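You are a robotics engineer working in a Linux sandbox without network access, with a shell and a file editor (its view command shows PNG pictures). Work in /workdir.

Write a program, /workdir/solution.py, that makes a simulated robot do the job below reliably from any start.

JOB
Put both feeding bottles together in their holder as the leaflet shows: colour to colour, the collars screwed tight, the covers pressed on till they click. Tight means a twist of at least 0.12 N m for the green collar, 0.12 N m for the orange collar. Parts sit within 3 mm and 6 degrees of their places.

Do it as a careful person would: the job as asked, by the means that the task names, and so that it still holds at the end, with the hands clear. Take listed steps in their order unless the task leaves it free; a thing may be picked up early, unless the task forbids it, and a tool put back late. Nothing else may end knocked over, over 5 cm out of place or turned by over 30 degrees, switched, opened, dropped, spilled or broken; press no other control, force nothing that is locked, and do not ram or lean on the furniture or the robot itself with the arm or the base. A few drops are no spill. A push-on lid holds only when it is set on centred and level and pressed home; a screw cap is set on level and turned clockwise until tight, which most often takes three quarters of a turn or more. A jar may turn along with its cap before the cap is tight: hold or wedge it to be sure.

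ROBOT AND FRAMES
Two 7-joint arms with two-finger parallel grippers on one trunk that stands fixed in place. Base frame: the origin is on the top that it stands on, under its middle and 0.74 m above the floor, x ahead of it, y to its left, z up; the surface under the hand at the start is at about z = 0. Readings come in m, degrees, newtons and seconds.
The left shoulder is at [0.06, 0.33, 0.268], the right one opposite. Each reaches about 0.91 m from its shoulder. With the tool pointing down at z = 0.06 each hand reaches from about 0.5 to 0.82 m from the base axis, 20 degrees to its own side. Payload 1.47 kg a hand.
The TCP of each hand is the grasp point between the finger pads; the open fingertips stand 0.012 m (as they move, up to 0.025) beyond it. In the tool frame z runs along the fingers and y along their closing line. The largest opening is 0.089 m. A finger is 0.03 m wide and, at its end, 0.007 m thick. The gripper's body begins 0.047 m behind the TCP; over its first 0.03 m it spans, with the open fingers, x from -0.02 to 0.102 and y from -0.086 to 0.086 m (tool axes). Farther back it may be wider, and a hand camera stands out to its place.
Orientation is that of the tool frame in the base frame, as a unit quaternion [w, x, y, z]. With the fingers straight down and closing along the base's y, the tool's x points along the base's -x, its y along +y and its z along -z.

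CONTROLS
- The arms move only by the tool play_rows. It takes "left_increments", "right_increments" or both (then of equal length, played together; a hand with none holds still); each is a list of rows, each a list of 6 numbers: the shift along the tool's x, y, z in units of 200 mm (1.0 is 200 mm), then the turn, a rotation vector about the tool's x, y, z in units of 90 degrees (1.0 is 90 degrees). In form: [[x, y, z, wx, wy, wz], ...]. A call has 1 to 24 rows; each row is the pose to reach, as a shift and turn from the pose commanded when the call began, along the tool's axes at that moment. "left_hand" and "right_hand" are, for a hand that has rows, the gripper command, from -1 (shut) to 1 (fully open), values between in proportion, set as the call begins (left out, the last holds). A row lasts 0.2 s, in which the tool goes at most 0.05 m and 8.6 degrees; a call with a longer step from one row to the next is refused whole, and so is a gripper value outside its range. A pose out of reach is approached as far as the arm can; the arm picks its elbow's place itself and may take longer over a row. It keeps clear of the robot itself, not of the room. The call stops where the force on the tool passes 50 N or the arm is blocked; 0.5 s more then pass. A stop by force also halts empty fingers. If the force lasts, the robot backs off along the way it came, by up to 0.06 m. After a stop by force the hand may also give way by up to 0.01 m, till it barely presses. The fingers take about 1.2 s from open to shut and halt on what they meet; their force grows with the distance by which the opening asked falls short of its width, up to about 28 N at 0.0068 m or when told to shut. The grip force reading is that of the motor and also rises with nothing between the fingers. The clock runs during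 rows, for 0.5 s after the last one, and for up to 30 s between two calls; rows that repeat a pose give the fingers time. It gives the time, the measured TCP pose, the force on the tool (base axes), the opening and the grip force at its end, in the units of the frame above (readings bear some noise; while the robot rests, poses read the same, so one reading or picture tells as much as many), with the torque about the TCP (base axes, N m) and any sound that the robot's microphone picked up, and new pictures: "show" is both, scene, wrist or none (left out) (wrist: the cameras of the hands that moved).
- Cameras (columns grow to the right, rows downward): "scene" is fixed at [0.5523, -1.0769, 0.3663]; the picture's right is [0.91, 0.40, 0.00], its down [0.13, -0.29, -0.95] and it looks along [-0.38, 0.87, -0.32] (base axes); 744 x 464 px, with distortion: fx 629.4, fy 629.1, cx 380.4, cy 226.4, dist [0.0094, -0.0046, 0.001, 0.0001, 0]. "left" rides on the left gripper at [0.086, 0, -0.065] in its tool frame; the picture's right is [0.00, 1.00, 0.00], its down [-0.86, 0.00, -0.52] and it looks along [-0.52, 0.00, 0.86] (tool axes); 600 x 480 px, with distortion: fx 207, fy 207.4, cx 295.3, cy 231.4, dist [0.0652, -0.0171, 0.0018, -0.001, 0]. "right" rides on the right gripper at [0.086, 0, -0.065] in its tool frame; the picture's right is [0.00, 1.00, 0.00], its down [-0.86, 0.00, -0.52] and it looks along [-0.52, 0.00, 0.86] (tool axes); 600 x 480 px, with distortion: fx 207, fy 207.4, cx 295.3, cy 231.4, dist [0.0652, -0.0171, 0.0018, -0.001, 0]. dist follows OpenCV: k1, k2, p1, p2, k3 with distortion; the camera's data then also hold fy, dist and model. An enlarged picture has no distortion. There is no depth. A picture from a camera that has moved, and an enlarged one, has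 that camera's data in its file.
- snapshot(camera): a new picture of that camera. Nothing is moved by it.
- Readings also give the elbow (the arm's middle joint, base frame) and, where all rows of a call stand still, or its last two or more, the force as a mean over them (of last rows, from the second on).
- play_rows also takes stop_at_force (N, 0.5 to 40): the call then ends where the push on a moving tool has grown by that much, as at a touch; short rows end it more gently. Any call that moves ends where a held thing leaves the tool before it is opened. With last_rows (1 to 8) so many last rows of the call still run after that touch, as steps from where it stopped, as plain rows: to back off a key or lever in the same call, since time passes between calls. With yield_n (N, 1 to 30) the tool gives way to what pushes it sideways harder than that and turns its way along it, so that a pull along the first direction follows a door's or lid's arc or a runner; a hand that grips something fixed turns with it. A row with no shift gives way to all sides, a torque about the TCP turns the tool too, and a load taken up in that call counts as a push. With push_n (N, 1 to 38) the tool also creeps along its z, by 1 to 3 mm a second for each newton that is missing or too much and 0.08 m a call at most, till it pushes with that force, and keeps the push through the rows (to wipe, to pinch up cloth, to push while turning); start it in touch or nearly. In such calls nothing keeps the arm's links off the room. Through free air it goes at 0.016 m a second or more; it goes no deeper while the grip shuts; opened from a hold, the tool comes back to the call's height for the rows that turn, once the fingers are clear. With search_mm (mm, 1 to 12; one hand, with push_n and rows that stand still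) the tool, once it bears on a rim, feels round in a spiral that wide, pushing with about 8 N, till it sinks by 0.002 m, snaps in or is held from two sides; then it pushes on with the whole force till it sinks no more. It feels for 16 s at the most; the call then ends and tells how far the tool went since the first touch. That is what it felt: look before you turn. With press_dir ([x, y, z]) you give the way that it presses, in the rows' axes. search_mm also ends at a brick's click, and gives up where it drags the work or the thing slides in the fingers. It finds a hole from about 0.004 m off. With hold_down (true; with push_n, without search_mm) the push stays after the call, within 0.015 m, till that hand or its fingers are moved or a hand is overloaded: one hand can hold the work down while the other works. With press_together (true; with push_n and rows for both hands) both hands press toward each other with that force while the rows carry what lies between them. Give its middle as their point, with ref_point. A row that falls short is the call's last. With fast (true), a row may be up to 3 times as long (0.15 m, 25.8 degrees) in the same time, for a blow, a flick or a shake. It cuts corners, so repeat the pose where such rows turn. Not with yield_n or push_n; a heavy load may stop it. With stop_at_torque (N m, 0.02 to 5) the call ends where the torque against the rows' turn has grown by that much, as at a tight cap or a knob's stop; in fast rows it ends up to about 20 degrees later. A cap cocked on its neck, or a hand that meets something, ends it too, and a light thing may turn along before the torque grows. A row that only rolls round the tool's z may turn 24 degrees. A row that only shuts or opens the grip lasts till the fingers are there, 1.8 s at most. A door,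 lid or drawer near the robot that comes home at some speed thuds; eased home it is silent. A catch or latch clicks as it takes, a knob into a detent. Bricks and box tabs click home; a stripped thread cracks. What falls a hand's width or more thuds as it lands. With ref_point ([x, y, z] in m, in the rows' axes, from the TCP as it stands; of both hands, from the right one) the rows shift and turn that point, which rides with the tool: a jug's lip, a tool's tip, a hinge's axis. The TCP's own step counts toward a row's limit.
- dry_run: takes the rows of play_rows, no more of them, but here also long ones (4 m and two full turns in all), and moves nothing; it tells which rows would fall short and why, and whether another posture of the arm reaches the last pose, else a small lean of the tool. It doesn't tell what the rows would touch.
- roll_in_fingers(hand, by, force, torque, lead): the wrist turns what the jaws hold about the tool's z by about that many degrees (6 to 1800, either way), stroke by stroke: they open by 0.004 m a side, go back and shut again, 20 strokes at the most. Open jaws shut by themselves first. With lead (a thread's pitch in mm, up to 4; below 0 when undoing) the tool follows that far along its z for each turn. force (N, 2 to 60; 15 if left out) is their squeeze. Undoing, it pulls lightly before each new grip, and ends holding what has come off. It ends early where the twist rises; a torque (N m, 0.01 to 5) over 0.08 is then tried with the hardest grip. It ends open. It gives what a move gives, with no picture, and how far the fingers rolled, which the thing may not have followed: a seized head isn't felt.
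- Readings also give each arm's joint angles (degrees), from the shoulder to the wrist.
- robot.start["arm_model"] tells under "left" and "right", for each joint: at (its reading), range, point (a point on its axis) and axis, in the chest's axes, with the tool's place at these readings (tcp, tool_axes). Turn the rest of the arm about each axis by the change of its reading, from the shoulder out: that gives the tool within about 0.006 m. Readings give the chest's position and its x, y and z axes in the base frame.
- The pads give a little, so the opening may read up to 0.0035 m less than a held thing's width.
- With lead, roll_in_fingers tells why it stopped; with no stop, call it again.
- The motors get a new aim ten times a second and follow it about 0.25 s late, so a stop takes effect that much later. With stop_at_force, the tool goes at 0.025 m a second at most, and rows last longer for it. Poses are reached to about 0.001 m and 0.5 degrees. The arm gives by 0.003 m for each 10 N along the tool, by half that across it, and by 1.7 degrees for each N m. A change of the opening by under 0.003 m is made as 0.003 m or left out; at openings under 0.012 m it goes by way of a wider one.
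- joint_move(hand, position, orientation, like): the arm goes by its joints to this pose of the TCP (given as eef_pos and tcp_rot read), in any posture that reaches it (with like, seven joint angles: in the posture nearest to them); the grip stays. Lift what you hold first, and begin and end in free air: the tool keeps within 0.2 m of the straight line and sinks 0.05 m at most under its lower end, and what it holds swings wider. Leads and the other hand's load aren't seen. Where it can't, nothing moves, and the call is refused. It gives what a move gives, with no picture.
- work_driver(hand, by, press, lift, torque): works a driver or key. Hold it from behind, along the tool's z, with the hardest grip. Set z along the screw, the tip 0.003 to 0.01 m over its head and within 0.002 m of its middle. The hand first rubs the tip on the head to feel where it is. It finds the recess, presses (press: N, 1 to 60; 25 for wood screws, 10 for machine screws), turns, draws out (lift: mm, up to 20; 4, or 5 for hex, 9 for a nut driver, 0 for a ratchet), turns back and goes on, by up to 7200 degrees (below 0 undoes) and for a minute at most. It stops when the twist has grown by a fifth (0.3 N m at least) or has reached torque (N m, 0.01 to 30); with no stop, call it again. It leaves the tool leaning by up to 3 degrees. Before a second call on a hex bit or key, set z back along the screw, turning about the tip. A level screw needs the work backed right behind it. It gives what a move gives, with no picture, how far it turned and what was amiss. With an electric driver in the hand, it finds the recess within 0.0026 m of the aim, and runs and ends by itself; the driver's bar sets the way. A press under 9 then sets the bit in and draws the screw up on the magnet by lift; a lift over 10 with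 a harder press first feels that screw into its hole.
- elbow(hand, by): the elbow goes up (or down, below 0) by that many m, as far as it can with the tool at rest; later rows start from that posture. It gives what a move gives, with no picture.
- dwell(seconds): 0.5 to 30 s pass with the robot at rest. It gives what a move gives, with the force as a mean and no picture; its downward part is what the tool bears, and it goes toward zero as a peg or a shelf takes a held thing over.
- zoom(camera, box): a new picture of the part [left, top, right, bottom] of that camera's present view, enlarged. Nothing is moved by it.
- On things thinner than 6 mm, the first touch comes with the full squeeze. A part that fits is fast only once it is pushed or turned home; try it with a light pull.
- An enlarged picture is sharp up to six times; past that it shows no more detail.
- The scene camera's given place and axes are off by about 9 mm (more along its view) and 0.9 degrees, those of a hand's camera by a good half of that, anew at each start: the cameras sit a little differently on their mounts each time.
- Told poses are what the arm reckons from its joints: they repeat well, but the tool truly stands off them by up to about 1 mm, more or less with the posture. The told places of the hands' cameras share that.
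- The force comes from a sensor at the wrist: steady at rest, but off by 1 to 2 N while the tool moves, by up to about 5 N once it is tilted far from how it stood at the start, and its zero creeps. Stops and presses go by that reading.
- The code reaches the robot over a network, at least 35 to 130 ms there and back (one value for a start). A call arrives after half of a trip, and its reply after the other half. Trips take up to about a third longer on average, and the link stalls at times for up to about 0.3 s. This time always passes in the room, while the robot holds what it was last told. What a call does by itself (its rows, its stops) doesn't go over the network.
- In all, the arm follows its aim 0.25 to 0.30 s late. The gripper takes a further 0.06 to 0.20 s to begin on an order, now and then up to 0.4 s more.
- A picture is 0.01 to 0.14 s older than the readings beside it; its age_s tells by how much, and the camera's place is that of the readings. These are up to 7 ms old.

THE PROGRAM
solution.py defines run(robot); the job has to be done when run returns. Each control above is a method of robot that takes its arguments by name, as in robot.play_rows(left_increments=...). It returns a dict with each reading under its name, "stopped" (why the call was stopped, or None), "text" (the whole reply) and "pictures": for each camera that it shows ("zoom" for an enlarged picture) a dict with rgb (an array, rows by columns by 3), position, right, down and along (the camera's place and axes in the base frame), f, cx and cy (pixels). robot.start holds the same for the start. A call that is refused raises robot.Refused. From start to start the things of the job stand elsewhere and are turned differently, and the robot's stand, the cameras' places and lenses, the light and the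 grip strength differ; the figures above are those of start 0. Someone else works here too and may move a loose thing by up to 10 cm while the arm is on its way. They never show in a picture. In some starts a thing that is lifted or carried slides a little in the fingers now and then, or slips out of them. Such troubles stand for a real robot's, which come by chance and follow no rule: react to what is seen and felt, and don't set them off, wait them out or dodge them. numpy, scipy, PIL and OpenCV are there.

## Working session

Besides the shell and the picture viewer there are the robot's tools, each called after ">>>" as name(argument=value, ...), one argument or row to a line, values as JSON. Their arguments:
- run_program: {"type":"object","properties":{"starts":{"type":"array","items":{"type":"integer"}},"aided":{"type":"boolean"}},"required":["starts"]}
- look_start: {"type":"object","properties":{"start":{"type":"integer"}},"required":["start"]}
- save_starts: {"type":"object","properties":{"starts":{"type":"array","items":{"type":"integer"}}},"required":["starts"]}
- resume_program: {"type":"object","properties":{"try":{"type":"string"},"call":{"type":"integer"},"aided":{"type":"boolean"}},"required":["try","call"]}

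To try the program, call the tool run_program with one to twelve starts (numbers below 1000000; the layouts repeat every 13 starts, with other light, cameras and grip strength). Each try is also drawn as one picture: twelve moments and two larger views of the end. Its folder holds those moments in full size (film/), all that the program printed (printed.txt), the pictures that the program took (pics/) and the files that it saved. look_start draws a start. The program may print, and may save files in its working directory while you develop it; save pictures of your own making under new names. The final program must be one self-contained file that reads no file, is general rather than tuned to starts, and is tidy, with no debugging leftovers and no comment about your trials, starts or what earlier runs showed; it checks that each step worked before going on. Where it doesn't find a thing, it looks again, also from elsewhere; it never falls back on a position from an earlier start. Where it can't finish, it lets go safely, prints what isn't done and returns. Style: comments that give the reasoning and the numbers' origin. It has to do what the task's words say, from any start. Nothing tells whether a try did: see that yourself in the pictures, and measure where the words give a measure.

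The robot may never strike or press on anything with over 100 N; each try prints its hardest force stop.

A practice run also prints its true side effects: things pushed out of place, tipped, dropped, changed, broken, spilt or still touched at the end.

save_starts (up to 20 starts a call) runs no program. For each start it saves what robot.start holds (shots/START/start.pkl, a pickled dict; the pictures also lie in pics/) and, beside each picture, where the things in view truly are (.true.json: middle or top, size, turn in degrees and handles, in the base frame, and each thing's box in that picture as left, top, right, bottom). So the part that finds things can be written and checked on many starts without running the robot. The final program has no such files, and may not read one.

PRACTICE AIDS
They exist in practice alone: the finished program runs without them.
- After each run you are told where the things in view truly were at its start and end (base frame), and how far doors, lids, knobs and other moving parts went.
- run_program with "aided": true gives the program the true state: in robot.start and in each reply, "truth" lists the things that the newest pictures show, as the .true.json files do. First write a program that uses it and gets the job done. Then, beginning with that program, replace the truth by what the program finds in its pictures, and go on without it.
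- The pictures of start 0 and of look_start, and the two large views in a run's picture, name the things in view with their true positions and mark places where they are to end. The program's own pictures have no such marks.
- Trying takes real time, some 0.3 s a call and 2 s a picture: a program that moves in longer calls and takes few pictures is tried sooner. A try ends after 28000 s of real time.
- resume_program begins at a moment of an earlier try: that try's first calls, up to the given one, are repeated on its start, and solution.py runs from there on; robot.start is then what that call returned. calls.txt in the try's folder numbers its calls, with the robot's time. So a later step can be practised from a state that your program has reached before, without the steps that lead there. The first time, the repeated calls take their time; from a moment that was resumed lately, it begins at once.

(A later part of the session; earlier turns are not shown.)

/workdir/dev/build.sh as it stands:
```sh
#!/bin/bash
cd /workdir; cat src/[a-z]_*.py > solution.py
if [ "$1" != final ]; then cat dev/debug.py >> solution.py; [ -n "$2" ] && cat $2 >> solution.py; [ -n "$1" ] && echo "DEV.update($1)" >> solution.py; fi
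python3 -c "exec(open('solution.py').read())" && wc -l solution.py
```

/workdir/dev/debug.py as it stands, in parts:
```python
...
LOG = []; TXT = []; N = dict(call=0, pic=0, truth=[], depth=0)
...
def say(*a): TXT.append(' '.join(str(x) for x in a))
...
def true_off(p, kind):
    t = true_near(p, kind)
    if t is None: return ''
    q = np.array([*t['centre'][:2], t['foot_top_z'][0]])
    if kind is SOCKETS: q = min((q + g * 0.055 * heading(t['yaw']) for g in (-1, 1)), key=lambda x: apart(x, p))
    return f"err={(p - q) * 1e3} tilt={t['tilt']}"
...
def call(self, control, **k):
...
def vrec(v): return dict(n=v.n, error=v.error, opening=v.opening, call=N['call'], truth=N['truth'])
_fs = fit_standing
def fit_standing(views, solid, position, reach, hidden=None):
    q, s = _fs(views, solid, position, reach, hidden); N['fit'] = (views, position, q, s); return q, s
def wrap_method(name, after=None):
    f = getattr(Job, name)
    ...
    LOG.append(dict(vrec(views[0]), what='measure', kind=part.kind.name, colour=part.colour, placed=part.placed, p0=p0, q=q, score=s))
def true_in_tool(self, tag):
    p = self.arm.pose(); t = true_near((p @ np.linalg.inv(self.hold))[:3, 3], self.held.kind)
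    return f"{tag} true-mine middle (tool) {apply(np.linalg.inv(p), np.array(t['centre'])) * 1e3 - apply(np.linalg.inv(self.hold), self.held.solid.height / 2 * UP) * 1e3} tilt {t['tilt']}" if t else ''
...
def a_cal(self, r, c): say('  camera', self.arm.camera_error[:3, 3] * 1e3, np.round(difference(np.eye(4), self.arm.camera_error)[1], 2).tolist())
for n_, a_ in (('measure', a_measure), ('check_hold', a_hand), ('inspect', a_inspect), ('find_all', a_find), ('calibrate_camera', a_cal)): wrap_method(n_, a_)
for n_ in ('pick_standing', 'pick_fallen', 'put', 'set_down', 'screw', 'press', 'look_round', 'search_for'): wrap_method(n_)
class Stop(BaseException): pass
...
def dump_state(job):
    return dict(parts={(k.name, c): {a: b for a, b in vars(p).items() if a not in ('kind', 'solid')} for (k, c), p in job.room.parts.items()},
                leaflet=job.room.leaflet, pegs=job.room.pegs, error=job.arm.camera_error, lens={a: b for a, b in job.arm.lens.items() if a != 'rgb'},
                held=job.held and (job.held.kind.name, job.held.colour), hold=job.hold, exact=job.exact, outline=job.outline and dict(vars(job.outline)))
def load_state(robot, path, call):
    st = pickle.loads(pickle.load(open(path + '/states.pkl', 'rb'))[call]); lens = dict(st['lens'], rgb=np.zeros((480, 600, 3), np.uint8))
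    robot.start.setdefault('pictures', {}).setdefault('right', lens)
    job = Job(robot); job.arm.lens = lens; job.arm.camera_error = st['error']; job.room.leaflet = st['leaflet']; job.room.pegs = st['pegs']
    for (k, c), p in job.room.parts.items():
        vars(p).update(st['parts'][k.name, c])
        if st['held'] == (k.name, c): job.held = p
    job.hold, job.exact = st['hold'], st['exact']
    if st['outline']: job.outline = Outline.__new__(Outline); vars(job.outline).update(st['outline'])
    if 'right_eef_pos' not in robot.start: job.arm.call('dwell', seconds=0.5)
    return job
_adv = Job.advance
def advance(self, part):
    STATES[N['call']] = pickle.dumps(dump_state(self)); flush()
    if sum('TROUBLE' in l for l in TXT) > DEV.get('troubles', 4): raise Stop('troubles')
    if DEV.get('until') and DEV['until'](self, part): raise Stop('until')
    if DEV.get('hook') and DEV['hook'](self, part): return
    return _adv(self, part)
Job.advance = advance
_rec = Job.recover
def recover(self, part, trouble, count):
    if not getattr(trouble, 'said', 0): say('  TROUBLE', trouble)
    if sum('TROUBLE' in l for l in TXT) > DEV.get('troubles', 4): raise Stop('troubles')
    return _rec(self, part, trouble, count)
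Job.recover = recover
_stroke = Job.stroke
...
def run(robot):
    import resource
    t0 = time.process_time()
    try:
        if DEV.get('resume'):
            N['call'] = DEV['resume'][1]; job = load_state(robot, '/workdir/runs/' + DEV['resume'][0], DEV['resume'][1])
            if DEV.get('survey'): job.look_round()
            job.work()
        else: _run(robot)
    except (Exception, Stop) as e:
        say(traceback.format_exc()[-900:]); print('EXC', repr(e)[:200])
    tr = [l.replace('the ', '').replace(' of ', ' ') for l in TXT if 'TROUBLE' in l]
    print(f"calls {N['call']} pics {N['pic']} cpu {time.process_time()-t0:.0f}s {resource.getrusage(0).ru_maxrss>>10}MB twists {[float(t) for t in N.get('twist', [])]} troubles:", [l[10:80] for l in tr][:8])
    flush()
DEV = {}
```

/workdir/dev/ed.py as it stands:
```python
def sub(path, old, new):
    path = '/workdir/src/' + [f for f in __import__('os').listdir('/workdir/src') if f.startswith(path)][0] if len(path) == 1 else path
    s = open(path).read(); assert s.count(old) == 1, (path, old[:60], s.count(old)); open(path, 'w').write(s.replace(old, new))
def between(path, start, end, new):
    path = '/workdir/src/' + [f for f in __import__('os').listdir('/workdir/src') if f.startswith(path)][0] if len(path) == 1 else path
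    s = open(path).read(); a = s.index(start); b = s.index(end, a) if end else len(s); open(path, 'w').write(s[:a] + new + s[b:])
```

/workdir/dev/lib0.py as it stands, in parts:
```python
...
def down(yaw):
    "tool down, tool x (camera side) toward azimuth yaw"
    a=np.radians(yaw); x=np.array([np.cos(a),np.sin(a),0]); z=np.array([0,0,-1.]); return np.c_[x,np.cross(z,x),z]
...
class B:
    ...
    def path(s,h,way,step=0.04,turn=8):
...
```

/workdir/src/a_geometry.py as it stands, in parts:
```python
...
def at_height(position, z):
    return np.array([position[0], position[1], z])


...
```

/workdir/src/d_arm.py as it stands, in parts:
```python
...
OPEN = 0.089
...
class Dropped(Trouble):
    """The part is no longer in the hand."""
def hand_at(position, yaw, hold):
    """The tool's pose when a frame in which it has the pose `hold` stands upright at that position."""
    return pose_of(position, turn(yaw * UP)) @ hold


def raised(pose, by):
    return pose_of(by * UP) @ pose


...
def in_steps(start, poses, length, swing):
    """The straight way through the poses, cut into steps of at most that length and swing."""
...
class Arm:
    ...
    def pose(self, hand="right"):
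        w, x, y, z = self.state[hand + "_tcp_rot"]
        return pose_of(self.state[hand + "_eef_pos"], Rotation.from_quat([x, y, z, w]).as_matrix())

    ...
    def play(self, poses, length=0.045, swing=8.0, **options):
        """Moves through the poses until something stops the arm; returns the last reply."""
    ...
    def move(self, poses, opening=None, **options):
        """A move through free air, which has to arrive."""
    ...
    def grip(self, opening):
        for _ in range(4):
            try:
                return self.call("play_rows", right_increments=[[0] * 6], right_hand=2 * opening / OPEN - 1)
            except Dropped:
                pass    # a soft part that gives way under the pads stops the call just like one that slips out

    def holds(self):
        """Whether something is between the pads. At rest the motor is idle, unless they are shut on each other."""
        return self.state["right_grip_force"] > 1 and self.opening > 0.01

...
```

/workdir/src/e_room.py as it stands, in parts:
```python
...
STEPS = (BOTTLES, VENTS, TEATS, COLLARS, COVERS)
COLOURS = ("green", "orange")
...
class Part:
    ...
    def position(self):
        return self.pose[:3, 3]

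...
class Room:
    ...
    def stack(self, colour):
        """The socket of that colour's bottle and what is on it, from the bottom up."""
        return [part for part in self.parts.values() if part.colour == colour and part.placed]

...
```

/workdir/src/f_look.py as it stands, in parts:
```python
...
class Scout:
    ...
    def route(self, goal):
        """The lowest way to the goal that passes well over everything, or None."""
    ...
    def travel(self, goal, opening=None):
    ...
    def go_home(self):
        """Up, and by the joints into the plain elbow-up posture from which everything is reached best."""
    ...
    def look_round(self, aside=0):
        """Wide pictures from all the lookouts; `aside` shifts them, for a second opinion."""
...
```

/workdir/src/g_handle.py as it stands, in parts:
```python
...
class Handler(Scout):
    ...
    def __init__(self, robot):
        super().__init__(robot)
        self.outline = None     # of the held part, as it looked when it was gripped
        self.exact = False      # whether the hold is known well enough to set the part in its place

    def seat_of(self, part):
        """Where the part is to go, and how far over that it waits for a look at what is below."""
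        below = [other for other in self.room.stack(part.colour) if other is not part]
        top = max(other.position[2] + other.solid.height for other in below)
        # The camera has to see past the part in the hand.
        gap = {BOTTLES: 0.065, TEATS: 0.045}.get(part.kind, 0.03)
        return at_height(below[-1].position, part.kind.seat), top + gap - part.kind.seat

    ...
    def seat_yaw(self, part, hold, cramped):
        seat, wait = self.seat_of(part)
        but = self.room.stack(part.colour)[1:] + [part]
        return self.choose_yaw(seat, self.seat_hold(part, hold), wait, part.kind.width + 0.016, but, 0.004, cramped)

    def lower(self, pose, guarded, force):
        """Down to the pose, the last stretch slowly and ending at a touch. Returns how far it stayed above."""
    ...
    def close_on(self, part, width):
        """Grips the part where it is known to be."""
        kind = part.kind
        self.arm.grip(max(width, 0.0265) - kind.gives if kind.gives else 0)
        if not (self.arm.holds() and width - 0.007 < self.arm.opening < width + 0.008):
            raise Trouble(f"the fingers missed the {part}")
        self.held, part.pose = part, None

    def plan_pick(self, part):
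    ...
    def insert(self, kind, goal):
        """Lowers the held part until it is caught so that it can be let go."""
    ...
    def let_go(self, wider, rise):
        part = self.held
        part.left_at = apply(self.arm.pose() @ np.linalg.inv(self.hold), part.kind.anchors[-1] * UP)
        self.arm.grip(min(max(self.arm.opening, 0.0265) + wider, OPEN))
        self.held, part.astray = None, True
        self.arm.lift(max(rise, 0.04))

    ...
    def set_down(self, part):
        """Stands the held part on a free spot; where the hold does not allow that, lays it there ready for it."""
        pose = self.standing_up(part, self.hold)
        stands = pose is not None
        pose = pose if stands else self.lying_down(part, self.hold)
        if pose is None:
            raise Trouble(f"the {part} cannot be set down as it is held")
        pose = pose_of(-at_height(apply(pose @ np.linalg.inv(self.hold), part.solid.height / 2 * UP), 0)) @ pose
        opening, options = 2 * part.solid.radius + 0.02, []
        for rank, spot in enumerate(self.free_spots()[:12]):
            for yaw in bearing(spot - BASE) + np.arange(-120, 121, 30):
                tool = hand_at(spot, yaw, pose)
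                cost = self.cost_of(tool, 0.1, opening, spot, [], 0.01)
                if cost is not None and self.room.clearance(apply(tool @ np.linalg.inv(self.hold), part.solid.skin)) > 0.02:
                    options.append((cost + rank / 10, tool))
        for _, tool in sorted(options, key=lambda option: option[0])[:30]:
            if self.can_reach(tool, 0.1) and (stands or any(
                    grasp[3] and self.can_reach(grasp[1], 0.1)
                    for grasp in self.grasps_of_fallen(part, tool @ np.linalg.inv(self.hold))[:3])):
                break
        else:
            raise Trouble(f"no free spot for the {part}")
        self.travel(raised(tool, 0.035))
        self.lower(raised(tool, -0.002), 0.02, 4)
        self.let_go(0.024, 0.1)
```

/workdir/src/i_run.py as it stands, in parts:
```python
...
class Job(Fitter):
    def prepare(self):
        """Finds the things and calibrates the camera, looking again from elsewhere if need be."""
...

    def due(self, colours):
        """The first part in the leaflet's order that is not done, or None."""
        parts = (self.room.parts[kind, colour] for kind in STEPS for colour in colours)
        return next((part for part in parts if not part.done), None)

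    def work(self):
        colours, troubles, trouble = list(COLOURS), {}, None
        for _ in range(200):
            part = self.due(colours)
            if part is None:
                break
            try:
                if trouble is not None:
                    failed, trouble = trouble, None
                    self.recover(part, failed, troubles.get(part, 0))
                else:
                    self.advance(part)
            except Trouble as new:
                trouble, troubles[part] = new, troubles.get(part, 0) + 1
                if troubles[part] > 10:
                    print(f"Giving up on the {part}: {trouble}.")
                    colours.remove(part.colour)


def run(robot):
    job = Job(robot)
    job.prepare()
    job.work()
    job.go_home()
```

```bash
cd /workdir; grep -l "slipped\|left the tool" runs/*/log.txt runs/*/printed.txt 2>/dev/null; grep -h "hold pic" runs/02*/log.txt | awk '{split($3,a,"="); if (a[2]>1.0||a[2]<-1.0) print}' | cut -c1-170; for r in 015_start42 016_start42 017_start42 018_start42 014_start42; do [ -f runs/$r/log.txt ] && grep -B4 -A1 "slipped\|left the tool" runs/$r/log.txt | cut -c1-170; done; ls runs | grep start42
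```

```text
runs/017_start42/log.txt
runs/018_start42/log.txt
runs/019_start40/log.txt
runs/020_start42/log.txt
runs/025_start41/log.txt
runs/025_start46/log.txt
runs/017_start42/printed.txt
runs/018_start42/printed.txt
runs/019_start40/printed.txt
runs/020_start42/printed.txt
runs/025_start41/printed.txt
runs/025_start46/printed.txt
  hold pic23 slide=6.5 s=0.53 free=[ 1.4 -0.1 -4.6] [-0.1  0.2  0. ] s=0.61 exact=True  true-mine middle (tool) [ 2.7  0.7 -1.7] tilt 0
    #122 t=111.7 [1, -1.0] p=[ 378.6 -252.5  126.1] tw=0 ln=0.1 F=[-0.1, 0.2, -0.2] T=0.0 w=17.1 g=28.0 
  in hand pic32 d=[2.1 0.5 0.2] [ 0.3 -1.1 -0. ] score=0.67 err=[ 2.4 -0.   0.2] tilt=0
    #124 t=113.4 [4] p=[ 377.6 -252.2  196.8] tw=0 ln=0.1 F=[0.2, 0.1, -0.4] T=0.0 w=17.1 g=28.2 
put vent tube of the orange bottle #124
    #126 t=114.9 [5] p=[ 294.4 -307.   256.2] tw=-1 ln=0.3 F=[-0.3, 0.0, -0.4] T=0.0 w=0.0 g=22.5 ['heard: thud', 'stopped in row 5 (right hand): the held thing left the 
  TROUBLE the arm did not arrive (stopped in row 5 (right hand): the held thing left the tool; the commanded pose is now the measured one)
"solution.py", line 1215, in run
--
    self.arm.move(way, opening, fast=self.held is None)
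    ~~~~~~~~~~~~~^^^^^^^^^^^^^^^^^^^^^^^^^^^^^^^^^^^^^^
  File "solution.py", line 583, in move
    raise Trouble(f"the arm did not arrive ({reply['stopped'] or 'out of reach'})")
<run_path>.Trouble: the arm did not arrive (stopped in row 5 (right hand): the held thing left the tool; the commanded pose is now the measured one)

  in hand pic15 d=[ 0.1 -0.   0.1] [-0.1 -0.   0. ] score=0.62 err=[1.3 0.2 0.2] tilt=0
     true middle in tool [-0.6 -0.5 24.3] 0
  measure socket of the green bottle pic16 moved=[-1.  -0.4] score=0.69 err=[0.9 0.3 0. ] tilt=0
    #67 t=63.5 [1] p=[ 182.7 -251.2  169.2] tw=-0 ln=4.7 F=[-0.1, 0.0, -0.6] T=0.0 w=51.3 g=27.3 
    #68 t=65.2 [3] p=[ 183.8 -250.5  122. ] tw=-0 ln=5.1 F=[-0.6, -0.4, 3.4] T=0.0 w=40.3 g=23.8 ['stopped in row 3 (right hand): the held thing left the tool; the comman
  TROUBLE the arm did not arrive (stopped in row 3 (right hand): the held thing left the tool; the commanded pose is now the measured one)
ine 1222, in run
--
    self.arm.move([raised(pose, guarded)], length=0.025)
    ~~~~~~~~~~~~~^^^^^^^^^^^^^^^^^^^^^^^^^^^^^^^^^^^^^^^
  File "solution.py", line 584, in move
    raise Trouble(f"the arm did not arrive ({reply['stopped'] or 'out of reach'})")
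<run_path>.Trouble: the arm did not arrive (stopped in row 3 (right hand): the held thing left the tool; the commanded pose is now the measured one)

015_start42
016_start42
017_start42
018_start42
019_start42
020_start42
025_start42
```

```bash
cd /workdir; python3 - <<'E'
import sys; sys.path.insert(0,'dev')
from ed import *
between('i', '    def recover(self, part, trouble, count):', '    def due(self', '''    def recover(self, part, count):
        """Gets the hand clear after a step went wrong, and looks at how things stand now."""
        if self.held:
            self.arm.call("dwell", seconds=1.5)     # time for the fingers to close in if they are empty
            if not self.arm.holds():
                self.held.astray, self.held = True, None
            elif abs(self.arm.opening - self.width) > 0.005:
                self.exact = False
        if not self.held:
            self.arm.grip(min(max(self.arm.opening, 2 * part.solid.radius + 0.014), OPEN))
            if not part.placed and count > 1:
                part.astray = True
            if part.astray and not part.placed:
                part.pose = None
        elif not self.exact and count < 3:
            return
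        if part.left_at is None:
            self.look_round(10 * (count % 3))

''')
between('i', '    def work(self):', None, '''    def work(self):
        """Goes through the leaflet's steps. A bottle that cannot be finished does not hold up the other."""
        colours, troubles, troubled = list(COLOURS), {}, False
        for _ in range(200):
            part = self.due(colours)
            if part is None:
                break
            try:
                if troubled:
                    self.recover(part, troubles.get(part, 0))
                else:
                    self.advance(part)
                troubled = False
            except Trouble as trouble:
                troubled, troubles[part] = True, troubles.get(part, 0) + 1
                if troubles[part] > 10:
                    print(f"Giving up on the {part}: {trouble}.")
                    colours.remove(part.colour)

    def withdraw(self):
        """Leaves nothing in the hand, and takes the hand clear."""
        for attempt in range(3):
            try:
                if self.held and attempt < 2:
                    self.set_down(self.held)
                elif self.held:
                    # With no free spot to be had, the part is let go where it first touches down.
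                    self.lower(raised(self.arm.pose(), 0.03 - self.arm.pose()[2, 3]), 1, 4)
                    self.let_go(0.024, 0.1)
                return self.go_home()
            except Trouble:
                self.held = self.held if self.arm.holds() else None


def run(robot):
    job = Job(robot)
    try:
        job.prepare()
        job.work()
    except Trouble as trouble:
        print(f"Cannot begin: {trouble}.")
    job.withdraw()
    undone = [str(part) for part in job.room.parts.values() if not part.done]
    print("Not done: " + ", ".join(undone) + "." if undone else "Both bottles are put together.")
''')
sub('g', '''        self.held, part.pose = part, None
''', '''        self.held, self.width, part.pose = part, self.arm.opening, None
''')
sub('g', '''        self.outline = None     # of the held part, as it looked when it was gripped
''', '''        self.outline = None     # of the held part, as it looked when it was gripped
        self.width = 0          # the opening at that time
''')
sub('g', '''        self.travel(raised(tool, 0.035))
        self.lower(raised(tool, -0.002), 0.02, 4)
''', '''        # The part may hang lower in the fingers than is known, so all of the way down is felt.
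        self.travel(raised(tool, 0.06))
        self.lower(raised(tool, -0.002), 0.06, 4)
''')
sub('dev/debug.py', '''def recover(self, part, trouble, count):
    if not getattr(trouble, 'said', 0): say('  TROUBLE', trouble)
    if sum('TROUBLE' in l for l in TXT) > DEV.get('troubles', 4): raise Stop('troubles')
    return _rec(self, part, trouble, count)
''', '''def recover(self, part, count):
    if sum('TROUBLE' in l for l in TXT) > DEV.get('troubles', 4): raise Stop('troubles')
    return _rec(self, part, count)
''')
sub('dev/debug.py', '''    if DEV.get('hook') and DEV['hook'](self, part): return
    return _adv(self, part)
''', '''    try:
        if DEV.get('hook') and DEV['hook'](self, part): return
        return _adv(self, part)
    except Trouble as t:
        if not getattr(t, 'said', 0): say('  TROUBLE', t); t.said = 1
        raise
''')
sub('dev/debug.py', '''hold=job.hold, exact=job.exact,''', '''hold=job.hold, exact=job.exact, width=job.width,''')
sub('dev/debug.py', '''    job.hold, job.exact = st['hold'], st['exact']
''', '''    job.hold, job.exact, job.width = st['hold'], st['exact'], st.get('width', 0)
''')
sub('dev/debug.py', '''    q, s = _fs(views, solid, position, reach, hidden); N['fit'] = (views, position, q, s); return q, s
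''', '''    q, s = _fs(views, solid, position, reach, hidden); N['fit'] = (views, position, q, s); N.setdefault('fits', []).append(N['fit']); N['fits'] = N['fits'][-3:]; return q, s
''')
sub('dev/debug.py', '''def true_in_tool(''', '''def a_stack(self, r, colour):
    fs = [f for f in N['fits'] if f[0] and f[0][0].n == N['pic']]
    if not fs: return
    top = self.room.stack(colour)[-1]; views, p0, q, s = fs[0]
    say(f"  stack {top} pic{N['pic']} moved={(q-p0)[:2]*1e3} scores={[round(float(f[3]), 2) for f in fs]} top={(fs[1][2]-q)[:2]*1e3 if len(fs) > 1 else ''}", true_off(at_height(q, top.position[2]), top.kind))
    LOG.append(dict(vrec(views[0]), what='measure', kind=top.kind.name, colour=colour, placed=True, p0=at_height(p0, top.position[2]), q=at_height(q, top.position[2]), score=s))
def true_in_tool(''')
sub('dev/debug.py', '''(('measure', a_measure), ''', '''(('measure', a_measure), ('check_stack', a_stack), ''')
sub('dev/debug.py', '''troubles:", [l[10:80] for l in tr][:8])''', '''troubles:", [l[10:60] for l in tr if 'TEST' not in l][:8])''')
E
cat > dev/x2.py <<'E'
DROPS = {}
def exp(self, part):
    if not DROPS:
        DROPS['rng'] = rng = np.random.default_rng(int(abs(self.arm.camera_error[0, 3]) * 1e4) + DEV.get('seed', 0))
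        for k in STEPS:
            if rng.random() < DEV.get('p', {}).get(k.name, 1): DROPS[k, COLOURS[rng.integers(2)]] = rng.uniform(0.15, 1.2)
    if not (self.held is part and self.exact and (part.kind, part.colour) in DROPS): return
    share = DROPS.pop((part.kind, part.colour))
    yaw = self.seat_yaw(part, self.hold, False)
    yaw = self.seat_yaw(part, self.hold, True) if yaw is None else yaw
    seat, wait = self.seat_of(part)
    way = self.route(raised(hand_at(seat, yaw, self.hold), wait))
    steps = in_steps(self.arm.pose(), in_steps(self.arm.pose(), way[:1], 0.025, 8) + way, 0.03, 8)
    n = min(int(share * len(steps)), len(steps) - 1)
    self.arm.move(steps[:n + 1])
    try: self.arm.play(steps[n + 1:n + 4] or steps[-1:], right_hand=min(2 * (max(self.arm.opening, 2 * part.solid.radius) + 0.008) / OPEN - 1, 1))
    except Dropped: pass
    say(f'TESTDROP {part} share {share:.2f} at', self.arm.pose()[:3, 3] * 1e3)
    raise Dropped('TEST drop')
E
dev/build.sh "troubles=16, hook=exp, p={'bottle':0.5}" dev/x2.py
```

```text
1827 solution.py
```

>>> run_program(
  starts=[43,47,48,49,50,51],
  aided=true,
)

```text
start 43: the program ran to its end; ended at 849 s after 642 calls; force stops 0; side effects: none; picture: runs/026_start43/film.png
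truly, at the start (base frame, m): bottle holder middle [0.251, -0.285, 0.017], turned -53.0 degrees; green feeding bottle middle [0.192, -0.081, 0.056], turned -45.0 degrees; vent tube middle [0.322, -0.195, 0.059], turned -45.0 degrees; teat middle [0.159, -0.15, 0.021], turned -18.0 degrees; orange feeding bottle middle [0.404, -0.364, 0.056], turned -47.0 degrees; vent tube middle [0.371, -0.244, 0.059], turned -45.0 degrees; teat middle [0.26, -0.461, 0.021], turned -79.0 degrees; green collar middle [0.012, -0.091, 0.011], turned 44.0 degrees; green teat cover middle [0.113, -0.015, 0.023], turned 34.0 degrees; orange collar middle [0.4, -0.517, 0.011], turned 15.0 degrees; orange teat cover middle [0.445, -0.428, 0.023], turned 61.0 degrees; feeding bottle leaflet middle [0.444, -0.08, 0.133], turned -50.0 degrees; drying stand middle [0.346, -0.219, 0.022], turned -45.0 degrees
truly, at the end (base frame, m): bottle holder middle [0.251, -0.287, 0.017], turned -56.0 degrees; green feeding bottle middle [0.221, -0.241, 0.064], turned -53.0 degrees; vent tube middle [0.221, -0.241, 0.083], turned -37.0 degrees; orange feeding bottle middle [0.283, -0.332, 0.064], turned -68.0 degrees; vent tube middle [0.283, -0.333, 0.083], turned -87.0 degrees; teat middle [0.283, -0.332, 0.144], turned -76.0 degrees; green collar middle [0.221, -0.241, 0.121], turned 163.0 degrees; green teat cover middle [0.221, -0.241, 0.149], turned -164.0 degrees; orange collar middle [0.283, -0.332, 0.121], turned -141.0 degrees; orange teat cover middle [0.283, -0.332, 0.149], turned 72.0 degrees; drying stand middle [0.346, -0.219, 0.022], turned -45.0 degrees
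Both bottles are put together.
calls 642 pics 165 cpu 129s 440MB twists [0.12, 0.3, 0.3] troubles: ['fingers missed orange collar', 'part slipped out fingers', 'green cover is not in fingers as it was']

start 47: the program ran to its end; ended at 1075 s after 833 calls; force stops 0; side effects: wj teat orange on the floor; picture: runs/026_start47/film.png
truly, at the start (base frame, m): bottle holder middle [0.271, -0.319, 0.017], turned -42.0 degrees; green feeding bottle middle [0.24, -0.064, 0.056], turned -25.0 degrees; vent tube middle [0.285, -0.153, 0.059], turned -47.0 degrees; teat middle [0.138, -0.167, 0.021], turned -81.0 degrees; orange feeding bottle middle [0.461, -0.387, 0.056], turned -60.0 degrees; vent tube middle [0.332, -0.204, 0.059], turned -47.0 degrees; teat middle [0.216, -0.473, 0.021], turned -28.0 degrees; green collar middle [0.028, -0.152, 0.011], turned 60.0 degrees; green teat cover middle [0.191, 0.021, 0.023], turned 72.0 degrees; orange collar middle [0.258, -0.534, 0.011], turned 50.0 degrees; orange teat cover middle [0.42, -0.555, 0.023], turned 38.0 degrees; feeding bottle leaflet middle [0.555, -0.156, 0.133], turned -39.0 degrees; drying stand middle [0.309, -0.178, 0.022], turned -47.0 degrees
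truly, at the end (base frame, m): bottle holder middle [0.271, -0.319, 0.017], turned -42.0 degrees; green feeding bottle middle [0.231, -0.282, 0.064], turned -43.0 degrees; vent tube middle [0.231, -0.283, 0.083], turned 126.0 degrees; teat middle [0.23, -0.283, 0.144], turned -130.0 degrees; orange feeding bottle middle [0.482, -0.49, 0.025], turned -159.0 degrees; vent tube middle [0.474, -0.468, 0.017], turned -156.0 degrees; green collar middle [0.028, -0.152, 0.011], turned 60.0 degrees; green teat cover middle [0.191, 0.021, 0.023], turned 72.0 degrees; orange collar middle [0.258, -0.534, 0.011], turned 50.0 degrees; orange teat cover middle [0.42, -0.555, 0.023], turned 38.0 degrees; drying stand middle [0.308, -0.178, 0.022], turned -47.0 degrees; feeding bottle leaflet middle [0.555, -0.156, 0.133], turned -39.0 degrees
EXC Stop('troubles')
calls 833 pics 224 cpu 326s 443MB twists [] troubles: ['no way to take fallen green bottle', 'fingers met something at fallen green bottle', 'no way to take fallen green bottle', 'no way to take fallen green bottle', 'no way to take fallen green bottle', 'no way to take fallen green bottle', 'no way to take fallen green bottle', 'teat orange bottle is not where it was let go']

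start 48: the program ran to its end; ended at 1026 s after 826 calls; force stops 0; side effects: none; picture: runs/026_start48/film.png
truly, at the start (base frame, m): bottle holder middle [0.221, -0.303, 0.017], turned -44.0 degrees; green feeding bottle middle [0.131, -0.085, 0.056], turned -52.0 degrees; vent tube middle [0.251, -0.194, 0.059], turned -45.0 degrees; teat middle [0.105, -0.198, 0.021], turned -56.0 degrees; orange feeding bottle middle [0.388, -0.354, 0.056], turned -68.0 degrees; vent tube middle [0.301, -0.244, 0.059], turned -45.0 degrees; teat middle [0.184, -0.399, 0.021], turned -12.0 degrees; green collar middle [-0.088, -0.279, 0.011], turned 44.0 degrees; orange collar middle [0.334, -0.607, 0.011], turned 37.0 degrees; orange teat cover middle [0.312, -0.452, 0.023], turned 76.0 degrees; feeding bottle leaflet middle [0.408, -0.127, 0.133], turned -47.0 degrees; drying stand middle [0.276, -0.219, 0.022], turned -45.0 degrees
truly, at the end (base frame, m): bottle holder middle [0.221, -0.303, 0.017], turned -44.0 degrees; green feeding bottle middle [0.182, -0.265, 0.064], turned -112.0 degrees; vent tube middle [0.224, -0.27, 0.017], turned -40.0 degrees; teat middle [0.105, -0.198, 0.021], turned -56.0 degrees; orange feeding bottle middle [0.388, -0.355, 0.056], turned -69.0 degrees; vent tube middle [0.301, -0.244, 0.059], turned -45.0 degrees; teat middle [0.184, -0.399, 0.021], turned -12.0 degrees; green collar middle [-0.088, -0.279, 0.011], turned 44.0 degrees; green teat cover middle [0.019, -0.157, 0.023], turned 47.0 degrees; orange collar middle [0.334, -0.607, 0.011], turned 37.0 degrees; orange teat cover middle [0.312, -0.452, 0.023], turned 76.0 degrees; drying stand middle [0.276, -0.219, 0.022], turned -45.0 degrees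; feeding bottle leaflet middle [0.415, -0.125, 0.133], turned -47.0 degrees
Giving up on the orange bottle: the orange bottle is nowhere to be seen.
EXC Stop('troubles')
calls 826 pics 213 cpu 381s 439MB twists [] troubles: ['orange bottle is nowhere to be seen', 'orange bottle is nowhere to be seen', 'orange bottle is nowhere to be seen', 'orange bottle is nowhere to be seen', 'orange bottle is nowhere to be seen', 'orange bottle is nowhere to be seen', 'orange bottle is nowhere to be seen', 'orange bottle is nowhere to be seen']

start 49: the program ran to its end; ended at 1062 s after 914 calls; force stops 3, the hardest at 56 N; side effects: wj collar orange is still touched; picture: runs/026_start49/film.png
truly, at the start (base frame, m): bottle holder middle [0.249, -0.301, 0.017], turned -52.0 degrees; green feeding bottle middle [0.181, -0.104, 0.056], turned -45.0 degrees; vent tube middle [0.338, -0.211, 0.059], turned -28.0 degrees; teat middle [0.083, -0.211, 0.021], turned -39.0 degrees; orange feeding bottle middle [0.488, -0.38, 0.056], turned -25.0 degrees; vent tube middle [0.4, -0.244, 0.059], turned -28.0 degrees; teat middle [0.345, -0.409, 0.021], turned -55.0 degrees; green collar middle [0.006, -0.175, 0.011], turned 30.0 degrees; green teat cover middle [0.176, 0.0, 0.023], turned 49.0 degrees; orange collar middle [0.331, -0.595, 0.011], turned 56.0 degrees; orange teat cover middle [0.38, -0.481, 0.023], turned 35.0 degrees; feeding bottle leaflet middle [0.481, -0.085, 0.133], turned -48.0 degrees; drying stand middle [0.369, -0.228, 0.022], turned -28.0 degrees
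truly, at the end (base frame, m): bottle holder middle [0.25, -0.3, 0.017], turned -53.0 degrees; green feeding bottle middle [-0.079, -0.169, 0.025], turned -6.0 degrees; vent tube middle [-0.082, -0.211, 0.015], turned -31.0 degrees; teat middle [-0.159, -0.153, 0.01], turned 99.0 degrees; orange feeding bottle middle [0.285, -0.344, 0.064], turned -81.0 degrees; vent tube middle [0.284, -0.344, 0.083], turned -82.0 degrees; teat middle [0.284, -0.344, 0.144], turned -112.0 degrees; green collar middle [0.284, -0.344, 0.12], turned 5.0 degrees; green teat cover middle [0.176, 0.0, 0.023], turned 49.0 degrees; orange collar middle [0.204, -0.263, 0.219], turned 130.0 degrees; orange teat cover middle [0.38, -0.481, 0.023], turned 35.0 degrees; drying stand middle [0.368, -0.228, 0.022], turned -28.0 degrees; feeding bottle leaflet middle [0.481, -0.085, 0.133], turned -48.0 degrees
Giving up on the green collar: the green collar does not get tight.
EXC Stop('troubles')
calls 914 pics 168 cpu 114s 440MB twists [0.12, 0.13, 0.15, 0.14, 0.12] troubles: ['part slipped out fingers', 'arm did not arrive (stopped in row 15 (right hand)', 'arm did not arrive (stopped in row 6 (right hand):', 'arm did not arrive (stopped in row 12 (right hand)', 'fingers missed green collar', 'no way to take green collar', 'green collar does not get tight', 'green collar does not get tight']

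start 50: the program ran to its end; ended at 608 s after 480 calls; force stops 0; side effects: none; picture: runs/026_start50/film.png
truly, at the start (base frame, m): bottle holder middle [0.245, -0.289, 0.017], turned -61.0 degrees; green feeding bottle middle [0.196, -0.114, 0.056], turned -63.0 degrees; vent tube middle [0.296, -0.143, 0.059], turned -43.0 degrees; teat middle [0.143, -0.164, 0.021], turned -85.0 degrees; orange feeding bottle middle [0.451, -0.282, 0.056], turned -37.0 degrees; vent tube middle [0.347, -0.191, 0.059], turned -43.0 degrees; teat middle [0.413, -0.475, 0.021], turned -68.0 degrees; green collar middle [0.027, -0.193, 0.011], turned 49.0 degrees; green teat cover middle [0.053, -0.09, 0.023], turned 73.0 degrees; orange collar middle [0.418, -0.588, 0.011], turned 45.0 degrees; orange teat cover middle [0.462, -0.384, 0.023], turned 73.0 degrees; feeding bottle leaflet middle [0.45, -0.052, 0.133], turned -49.0 degrees; drying stand middle [0.321, -0.167, 0.022], turned -43.0 degrees
truly, at the end (base frame, m): bottle holder middle [0.246, -0.287, 0.017], turned -61.0 degrees; green feeding bottle middle [0.22, -0.238, 0.064], turned -73.0 degrees; vent tube middle [0.219, -0.238, 0.083], turned -14.0 degrees; orange feeding bottle middle [0.273, -0.335, 0.064], turned -47.0 degrees; vent tube middle [0.294, -0.228, 0.019], turned 74.0 degrees; teat middle [0.413, -0.475, 0.021], turned -68.0 degrees; green collar middle [0.22, -0.238, 0.121], turned 127.0 degrees; green teat cover middle [0.22, -0.238, 0.149], turned -165.0 degrees; orange collar middle [0.418, -0.588, 0.011], turned 45.0 degrees; orange teat cover middle [0.462, -0.384, 0.023], turned 73.0 degrees
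Giving up on the vent tube of the orange bottle: no way to take the fallen vent tube of the orange bottle.
Not done: vent tube of the orange bottle, teat of the orange bottle, orange collar, orange cover.
calls 480 pics 151 cpu 100s 440MB twists [0.15, 0.3] troubles: ['no way to take fallen vent tube orange bottle', 'no way to take fallen vent tube orange bottle', 'no way to take fallen vent tube orange bottle', 'no way to take fallen vent tube orange bottle', 'no way to take fallen vent tube orange bottle', 'no way to take fallen vent tube orange bottle', 'no way to take fallen vent tube orange bottle', 'no way to take fallen vent tube orange bottle']

start 51: the program ran to its end; ended at 904 s after 715 calls; force stops 0; side effects: wj collar orange on the floor; wj bottle orange is still touched; wj teat orange is still touched; picture: runs/026_start51/film.png
truly, at the start (base frame, m): bottle holder middle [0.322, -0.421, 0.017], turned -74.0 degrees; green feeding bottle middle [0.336, -0.163, 0.056], turned -49.0 degrees; vent tube middle [0.463, -0.276, 0.059], turned -70.0 degrees; teat middle [0.359, -0.248, 0.021], turned -46.0 degrees; orange feeding bottle middle [0.506, -0.481, 0.056], turned -17.0 degrees; vent tube middle [0.487, -0.342, 0.059], turned -70.0 degrees; teat middle [0.427, -0.536, 0.021], turned -82.0 degrees; green collar middle [0.041, -0.22, 0.011], turned 41.0 degrees; green teat cover middle [0.17, -0.254, 0.023], turned 16.0 degrees; orange collar middle [0.463, -0.623, 0.011], turned 53.0 degrees; orange teat cover middle [0.576, -0.548, 0.023], turned 60.0 degrees; feeding bottle leaflet middle [0.593, -0.161, 0.133], turned -39.0 degrees; drying stand middle [0.475, -0.309, 0.022], turned -70.0 degrees
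truly, at the end (base frame, m): bottle holder middle [0.354, -0.453, 0.017], turned -72.0 degrees; green feeding bottle middle [0.337, -0.399, 0.064], turned -93.0 degrees; vent tube middle [0.337, -0.4, 0.083], turned -80.0 degrees; teat middle [0.337, -0.4, 0.144], turned -97.0 degrees; orange feeding bottle middle [0.066, -0.062, 0.056], turned 103.0 degrees; vent tube middle [0.067, -0.063, 0.075], turned 89.0 degrees; teat middle [0.062, -0.06, 0.138], turned -62.0 degrees; green collar middle [0.337, -0.399, 0.121], turned 120.0 degrees; green teat cover middle [0.17, -0.254, 0.023], turned 16.0 degrees; orange teat cover middle [0.576, -0.548, 0.023], turned 60.0 degrees; olive whirl middle [-0.13, 0.134, 0.015], turned 165.0 degrees; small baking tray middle [-0.191, 0.134, 0.005], turned -45.0 degrees; cheese whirl middle [-0.191, 0.195, 0.015], turned 95.0 degrees; tea set leaflet middle [0.328, 0.469, 0.133], turned 135.0 degrees
Giving up on the orange collar: the arm did not arrive (out of reach).
EXC Stop('troubles')
calls 715 pics 180 cpu 145s 441MB twists [0.3] troubles: ['socket orange bottle is not where it was', 'socket orange bottle is not where it was', 'part slipped out fingers', 'fingers missed orange collar', 'arm did not arrive (out reach)', 'arm did not arrive (out reach)', 'arm did not arrive (out reach)', 'arm did not arrive (out reach)']
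```

```bash
cd /workdir; cat > dev/hl.sh <<'E'
#!/bin/bash
# high-level log
grep -vE "^    #|^  stroke|^  hold|^  measure|^  stack" /workdir/runs/$1/log.txt | sed -e 's/ of the / /g' -e 's/the //g' -e 's/; commanded pose.*//' -e 's/  */ /g' | cut -c1-${2:-170}
E
chmod +x dev/hl.sh; dev/hl.sh 026_start48 | head -40; echo; dev/hl.sh 026_start47 | grep -v "found" | head -90
```

```text
look_round #1
 found ['socg [183, -259]', 'soco [268, -339]', 'botg [130, -82]', 'boto [394, -348]', 'veng [252, -189]', 'veno [301, -239]', 'teag [104, -191]', 'teao [190, -393]', 'co
 found ['socg [182, -266]', 'soco [262, -342]', 'botg [132, -85]', 'boto [390, -354]', 'veng [253, -194]', 'veno [302, -244]', 'teag [106, -198]', 'teao [186, -399]', 'co
 camera [2.2 0. 1.6] [-0.68, 0.24, -0.42]
pick_standing green bottle #31
put green bottle #90
pick_standing orange bottle #99
TESTDROP orange bottle share 0.36 at [ 339.2 -350. 199.5]
 TROUBLE TEST drop
look_round #114
 found ['socg [184, -266]', 'soco [262, -342]', 'veng [253, -194]', 'veno [302, -244]', 'teag [106, -198]', 'teao [186, -399]', 'colg [-87, -280]', 'colo [337, -607]', 'c
search_for orange bottle #126
 inspect orange bottle pics[26, 27] at [ 120. -500. 40.] -> mid [ 129.9 -492.1 70.7] tilt 155 to -176 s=0.11 6s true [ 182. -265. 64.] tilt 0
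 inspect orange bottle pics[28, 29] at [ -16. -284. 90.] -> mid [ -13.8 -268.3 94.3] tilt 64 to -135 s=0.17 9s true [ 182. -265. 64.] tilt 0
 inspect orange bottle pics[30, 31] at [ -40. -240. 100.] -> mid [ -32.6 -241.1 86.8] tilt 60 to -136 s=0.14 8s true [ 182. -265. 64.] tilt 0
 inspect orange bottle pics[32, 33] at [ -4. -232. 120.] -> mid [ -27.4 -232.8 101.8] tilt 58 to 36 s=0.06 8s true [ 182. -265. 64.] tilt 0
 inspect orange bottle pics[34, 35] at [ 261.7 -342.1 86. ] -> mid [ 266.2 -332.7 63.6] tilt 17 to 65 s=0.26 9s true [ 182. -265. 64.] tilt 0
 TROUBLE orange bottle is nowhere to be seen
look_round #168
 found ['socg [184, -266]', 'soco [262, -342]', 'veng [253, -194]', 'veno [302, -244]', 'teag [106, -198]', 'teao [186, -399]', 'colg [-87, -280]', 'colo [337, -607]', 'c
search_for orange bottle #180
 inspect orange bottle pics[41, 42] at [ 120. -496. 40.] -> mid [ 127.7 -490.6 69.4] tilt 153 to 179 s=0.10 5s true [ 182. -265. 64.] tilt 0
 inspect orange bottle pics[43, 44] at [ -56. -296. 50.] -> mid [ -60. -284.9 74.7] tilt 179 to 59 s=0.10 6s true [ 182. -265. 64.] tilt 0
 inspect orange bottle pics[45, 46] at [ 124. -460. 60.] -> mid [ 124.9 -470.5 84.1] tilt 151 to -176 s=0.10 7s true [ 182. -265. 64.] tilt 0
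 inspect orange bottle pics[47, 48] at [ -20. -296. 70.] -> mid [ 15.1 -285.7 56.6] tilt 125 to -0 s=0.09 6s true [ 182. -265. 64.] tilt 0
 inspect orange bottle pics[49, 50] at [ 261.7 -342.1 86. ] -> mid [ 266.1 -332.5 64.1] tilt 18 to 66 s=0.27 7s true [ 182. -265. 64.] tilt 0
 TROUBLE orange bottle is nowhere to be seen
look_round #237
 found ['socg [184, -266]', 'soco [262, -342]', 'veng [253, -194]', 'veno [302, -244]', 'teag [106, -198]', 'teao [186, -399]', 'colg [-87, -280]', 'colo [337, -607]', 'c
search_for orange bottle #249
 inspect orange bottle pics[56, 57] at [ 16. -452. 10.] -> mid [ 38.6 -460.8 56. ] tilt 30 to -62 s=0.04 2s true [ 182. -265. 64.] tilt 0
 inspect orange bottle pics[58, 59] at [ 164. -384. 140.] -> mid [ 182.7 -386.8 174.3] tilt 146 to 171 s=0.24 9s true [ 182. -265. 64.] tilt 0
 inspect orange bottle pics[60, 61] at [ 40. -492. 10.] -> mid [ 9.8 -518. 25.6] tilt 91 to -135 s=0.09 2s true [ 182. -265. 64.] tilt 0
 inspect orange bottle pics[62, 63] at [ -72. -260. 80.] -> mid [ -81.6 -266.8 59.3] tilt 15 to 56 s=0.16 7s true [ 182. -265. 64.] tilt 0
 inspect orange bottle pics[64, 65] at [ 261.7 -342.1 86. ] -> mid [ 265.8 -332.8 63.8] tilt 17 to 64 s=0.25 8s true [ 182. -265. 64.] tilt 0
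 TROUBLE orange bottle is nowhere to be seen
look_round #297
 found ['socg [184, -266]', 'soco [262, -342]', 'veng [253, -194]', 'veno [302, -244]', 'teag [106, -198]', 'teao [186, -399]', 'colg [-87, -280]', 'colo [337, -607]', 'c
search_for orange bottle #309
 inspect orange bottle pics[71, 72] at [ 120. -500. 40.] -> mid [ 134.7 -475.9 66.2] tilt 44 to 47 s=0.12 6s true [ 182. -265. 64.] tilt 0

look_round #1
 camera [ 1.2 1.2 -4.6] [-0.04, 0.12, -0.0]
pick_standing green bottle #31
TESTDROP green bottle share 1.14 at [ 232.3 -281.4 181.2]
 TROUBLE TEST drop
look_round #72
search_for green bottle #84
 inspect green bottle pics[20, 21] at [ 444. -108. 110.] -> mid [480.6 -71.9 97.8] tilt 92 to 57 s=0.32 7s true [ 461. -387. 56.] tilt 0
pick_fallen green bottle #90
 TROUBLE no way to take fallen green bottle
look_round #91
search_for green bottle #103
 inspect green bottle pics[27, 28] at [ 548. -212. 90.] -> mid [ 593.9 -184.6 72. ] tilt 105 to 42 s=0.19 7s true [ 461. -387. 56.] tilt 0
 inspect green bottle pics[] at [ 612. -288. 60.] -> mid [ 597. -294. 101.1] tilt 0 to 0 s=0.00 0s true [ 461. -387. 56.] tilt 0
 inspect green bottle pics[29, 30] at [ 524. -180. 120.] -> mid [ 524.5 -165.5 117. ] tilt 74 to -128 s=0.15 8s true [ 461. -387. 56.] tilt 0
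 inspect green bottle pics[31, 32] at [ 232. -268. 60.] -> mid [ 232.2 -280.5 60.4] tilt 174 to -109 s=0.32 7s true [ 231. -282. 64.] tilt 0
pick_fallen green bottle #121
 TROUBLE fingers met something at fallen green bottle
look_round #126
search_for green bottle #138
 inspect green bottle pics[38, 39] at [ 444. -108. 110.] -> mid [480.8 -71.6 98.5] tilt 91 to 57 s=0.31 8s true [ 461. -387. 56.] tilt 0
pick_fallen green bottle #144
 TROUBLE no way to take fallen green bottle
look_round #145
search_for green bottle #157
 inspect green bottle pics[45, 46] at [ 444. -108. 110.] -> mid [480.6 -71.5 98. ] tilt 92 to 57 s=0.34 8s true [ 461. -387. 56.] tilt 0
pick_fallen green bottle #163
 TROUBLE no way to take fallen green bottle
look_round #164
search_for green bottle #176
 inspect green bottle pics[52, 53] at [ 548. -212. 90.] -> mid [ 526.8 -196.8 54.6] tilt 148 to -179 s=0.20 8s true [ 461. -387. 56.] tilt 0
 inspect green bottle pics[54, 55] at [ 524. -180. 120.] -> mid [ 524.8 -166.3 114.4] tilt 73 to -129 s=0.16 8s true [ 461. -387. 56.] tilt 0
 inspect green bottle pics[56, 57] at [ 612. -292. 60.] -> mid [ 644.2 -253.3 33.1] tilt 107 to 51 s=0.35 7s true [ 461. -387. 56.] tilt 0
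pick_fallen green bottle #194
 TROUBLE no way to take fallen green bottle
look_round #195
search_for green bottle #207
 inspect green bottle pics[63, 64] at [ 444. -108. 110.] -> mid [480.6 -71.7 97.5] tilt 92 to 57 s=0.32 7s true [ 461. -387. 56.] tilt 0
pick_fallen green bottle #213
 TROUBLE no way to take fallen green bottle
look_round #214
search_for green bottle #226
 inspect green bottle pics[70, 71] at [ 444. -108. 110.] -> mid [480.3 -72. 97. ] tilt 93 to 57 s=0.32 8s true [ 461. -387. 56.] tilt 0
pick_fallen green bottle #232
 TROUBLE no way to take fallen green bottle
look_round #233
search_for green bottle #245
 inspect green bottle pics[77, 78] at [ 548. -212. 90.] -> mid [ 564.9 -231.5 49.2] tilt 140 to -67 s=0.19 7s true [ 461. -387. 56.] tilt 0
 inspect green bottle pics[79, 80] at [ 524. -180. 120.] -> mid [ 524.7 -165.4 116.8] tilt 74 to -128 s=0.17 8s true [ 461. -387. 56.] tilt 0
 inspect green bottle pics[81, 82] at [ 232. -268. 60.] -> mid [ 232.1 -273.1 65.7] tilt 165 to 123 s=0.24 7s true [ 231. -282. 64.] tilt 0
 inspect green bottle pics[] at [ 612. -288. 60.] -> mid [ 597. -294. 101.1] tilt 0 to 0 s=0.00 0s true [ 461. -387. 56.] tilt 0
 inspect green bottle pics[83, 84] at [ 231.2 -281.7 86. ] -> mid [ 230.9 -282.1 64.2] tilt 0 to -104 s=0.60 7s true [ 231. -282. 64.] tilt 0
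pick_standing orange bottle #269
put orange bottle #278
pick_standing vent tube green bottle #287
TESTDROP vent tube green bottle share 0.52 at [ 271.7 -211.5 236.3]
 TROUBLE TEST drop
look_round #301
search_for vent tube green bottle #313
 inspect vent tube green bottle pics[99, 100] at [ 304. -248. 10.] -> mid [ 305. -212.4 15.4] tilt 86 to -90 s=0.59 2s true [ 305. -212. 15.] tilt 87
pick_fallen vent tube green bottle #319
set_down vent tube green bottle #324
 inspect vent tube green bottle pics[101, 102] at [ 441.5 -383.8 17.7] -> mid [ 476.9 -379.1 12.3] tilt 82 to -173 s=0.57 2s true [ 476. -379. 11.] tilt 81
pick_fallen vent tube green bottle #337
put vent tube green bottle #343
pick_standing vent tube orange bottle #352
put vent tube orange bottle #361
pick_standing teat green bottle #370
put teat green bottle #379
pick_standing teat orange bottle #388
TESTDROP teat orange bottle share 0.85 at [ 313.5 -358.8 208.9]
 TROUBLE TEST drop
look_round #402
search_for teat orange bottle #414
 inspect teat orange bottle pics[127, 128] at [ 124. -476. 20.] -> mid [ 128.9 -464.3 16.8] tilt 102 to 45 s=0.16 4s true [ 230. -283. 144.] tilt 0
 inspect teat orange bottle pics[129, 130] at [ -64. -284. 20.] -> mid [ -48.2 -289. 15.4] tilt 101 to 45 s=0.15 3s true [ 230. -283. 144.] tilt 0
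 inspect teat orange bottle pics[131, 132] at [ -28. -232. 80.] -> mid [ -16.9 -241.6 96.8] tilt 5 to -156 s=0.10 3s true [ 230. -283. 144.] tilt 0
 inspect teat orange bottle pics[133, 134] at [ 152. -500. 20.] -> mid [ 161.2 -494.7 15.1] tilt 107 to 45 s=0.15 3s true [ 230. -283. 144.] tilt 0
 inspect teat orange bottle pics[135, 136] at [ 311.3 -357.6 135. ] -> mid [ 312.8 -358.1 103. ] tilt 175 to -43 s=0.68 4s true [ 230. -283. 144.] tilt 0
pick_fallen teat orange bottle #459
set_down teat orange bottle #464
 inspect teat orange bottle pics[137, 138] at [ 461.2 -437.4 15.9] -> mid [ 471.5 -451. 25.2] tilt 90 to -57 s=0.18 3s true [ 230. -283. 144.] tilt 0
 TROUBLE teat orange bottle is not where it was let go
look_round #478
search_for teat orange bottle #490
 inspect teat orange bottle pics[144, 145] at [ 108. -468. 20.] -> mid [ 107.9 -467.2 36.6] tilt 69 to 45 s=0.14 3s true [ 230. -283. 144.] tilt 0
 inspect teat orange bottle pics[146, 147] at [ -48. -292. 40.] -> mid [ -47.6 -294.2 39.2] tilt 120 to -74 s=0.12 3s true [ 230. -283. 144.] tilt 0
 inspect teat orange bottle pics[148, 149] at [ -8. -252. 90.] -> mid [ -5.3 -242.4 101.8] tilt 120 to 71 s=0.14 4s true [ 230. -283. 144.] tilt 0
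 inspect teat orange bottle pics[150, 151] at [ 188. -440. 130.] -> mid [ 193.3 -446.6 128. ] tilt 115 to 45 s=0.15 4s true [ 230. -283. 144.] tilt 0
 inspect teat orange bottle pics[152, 153] at [ 311.3 -357.6 135. ] -> mid [ 316.3 -376. 128.9] tilt 146 to 102 s=0.36 4s true [ 230. -283. 144.] tilt 0
```

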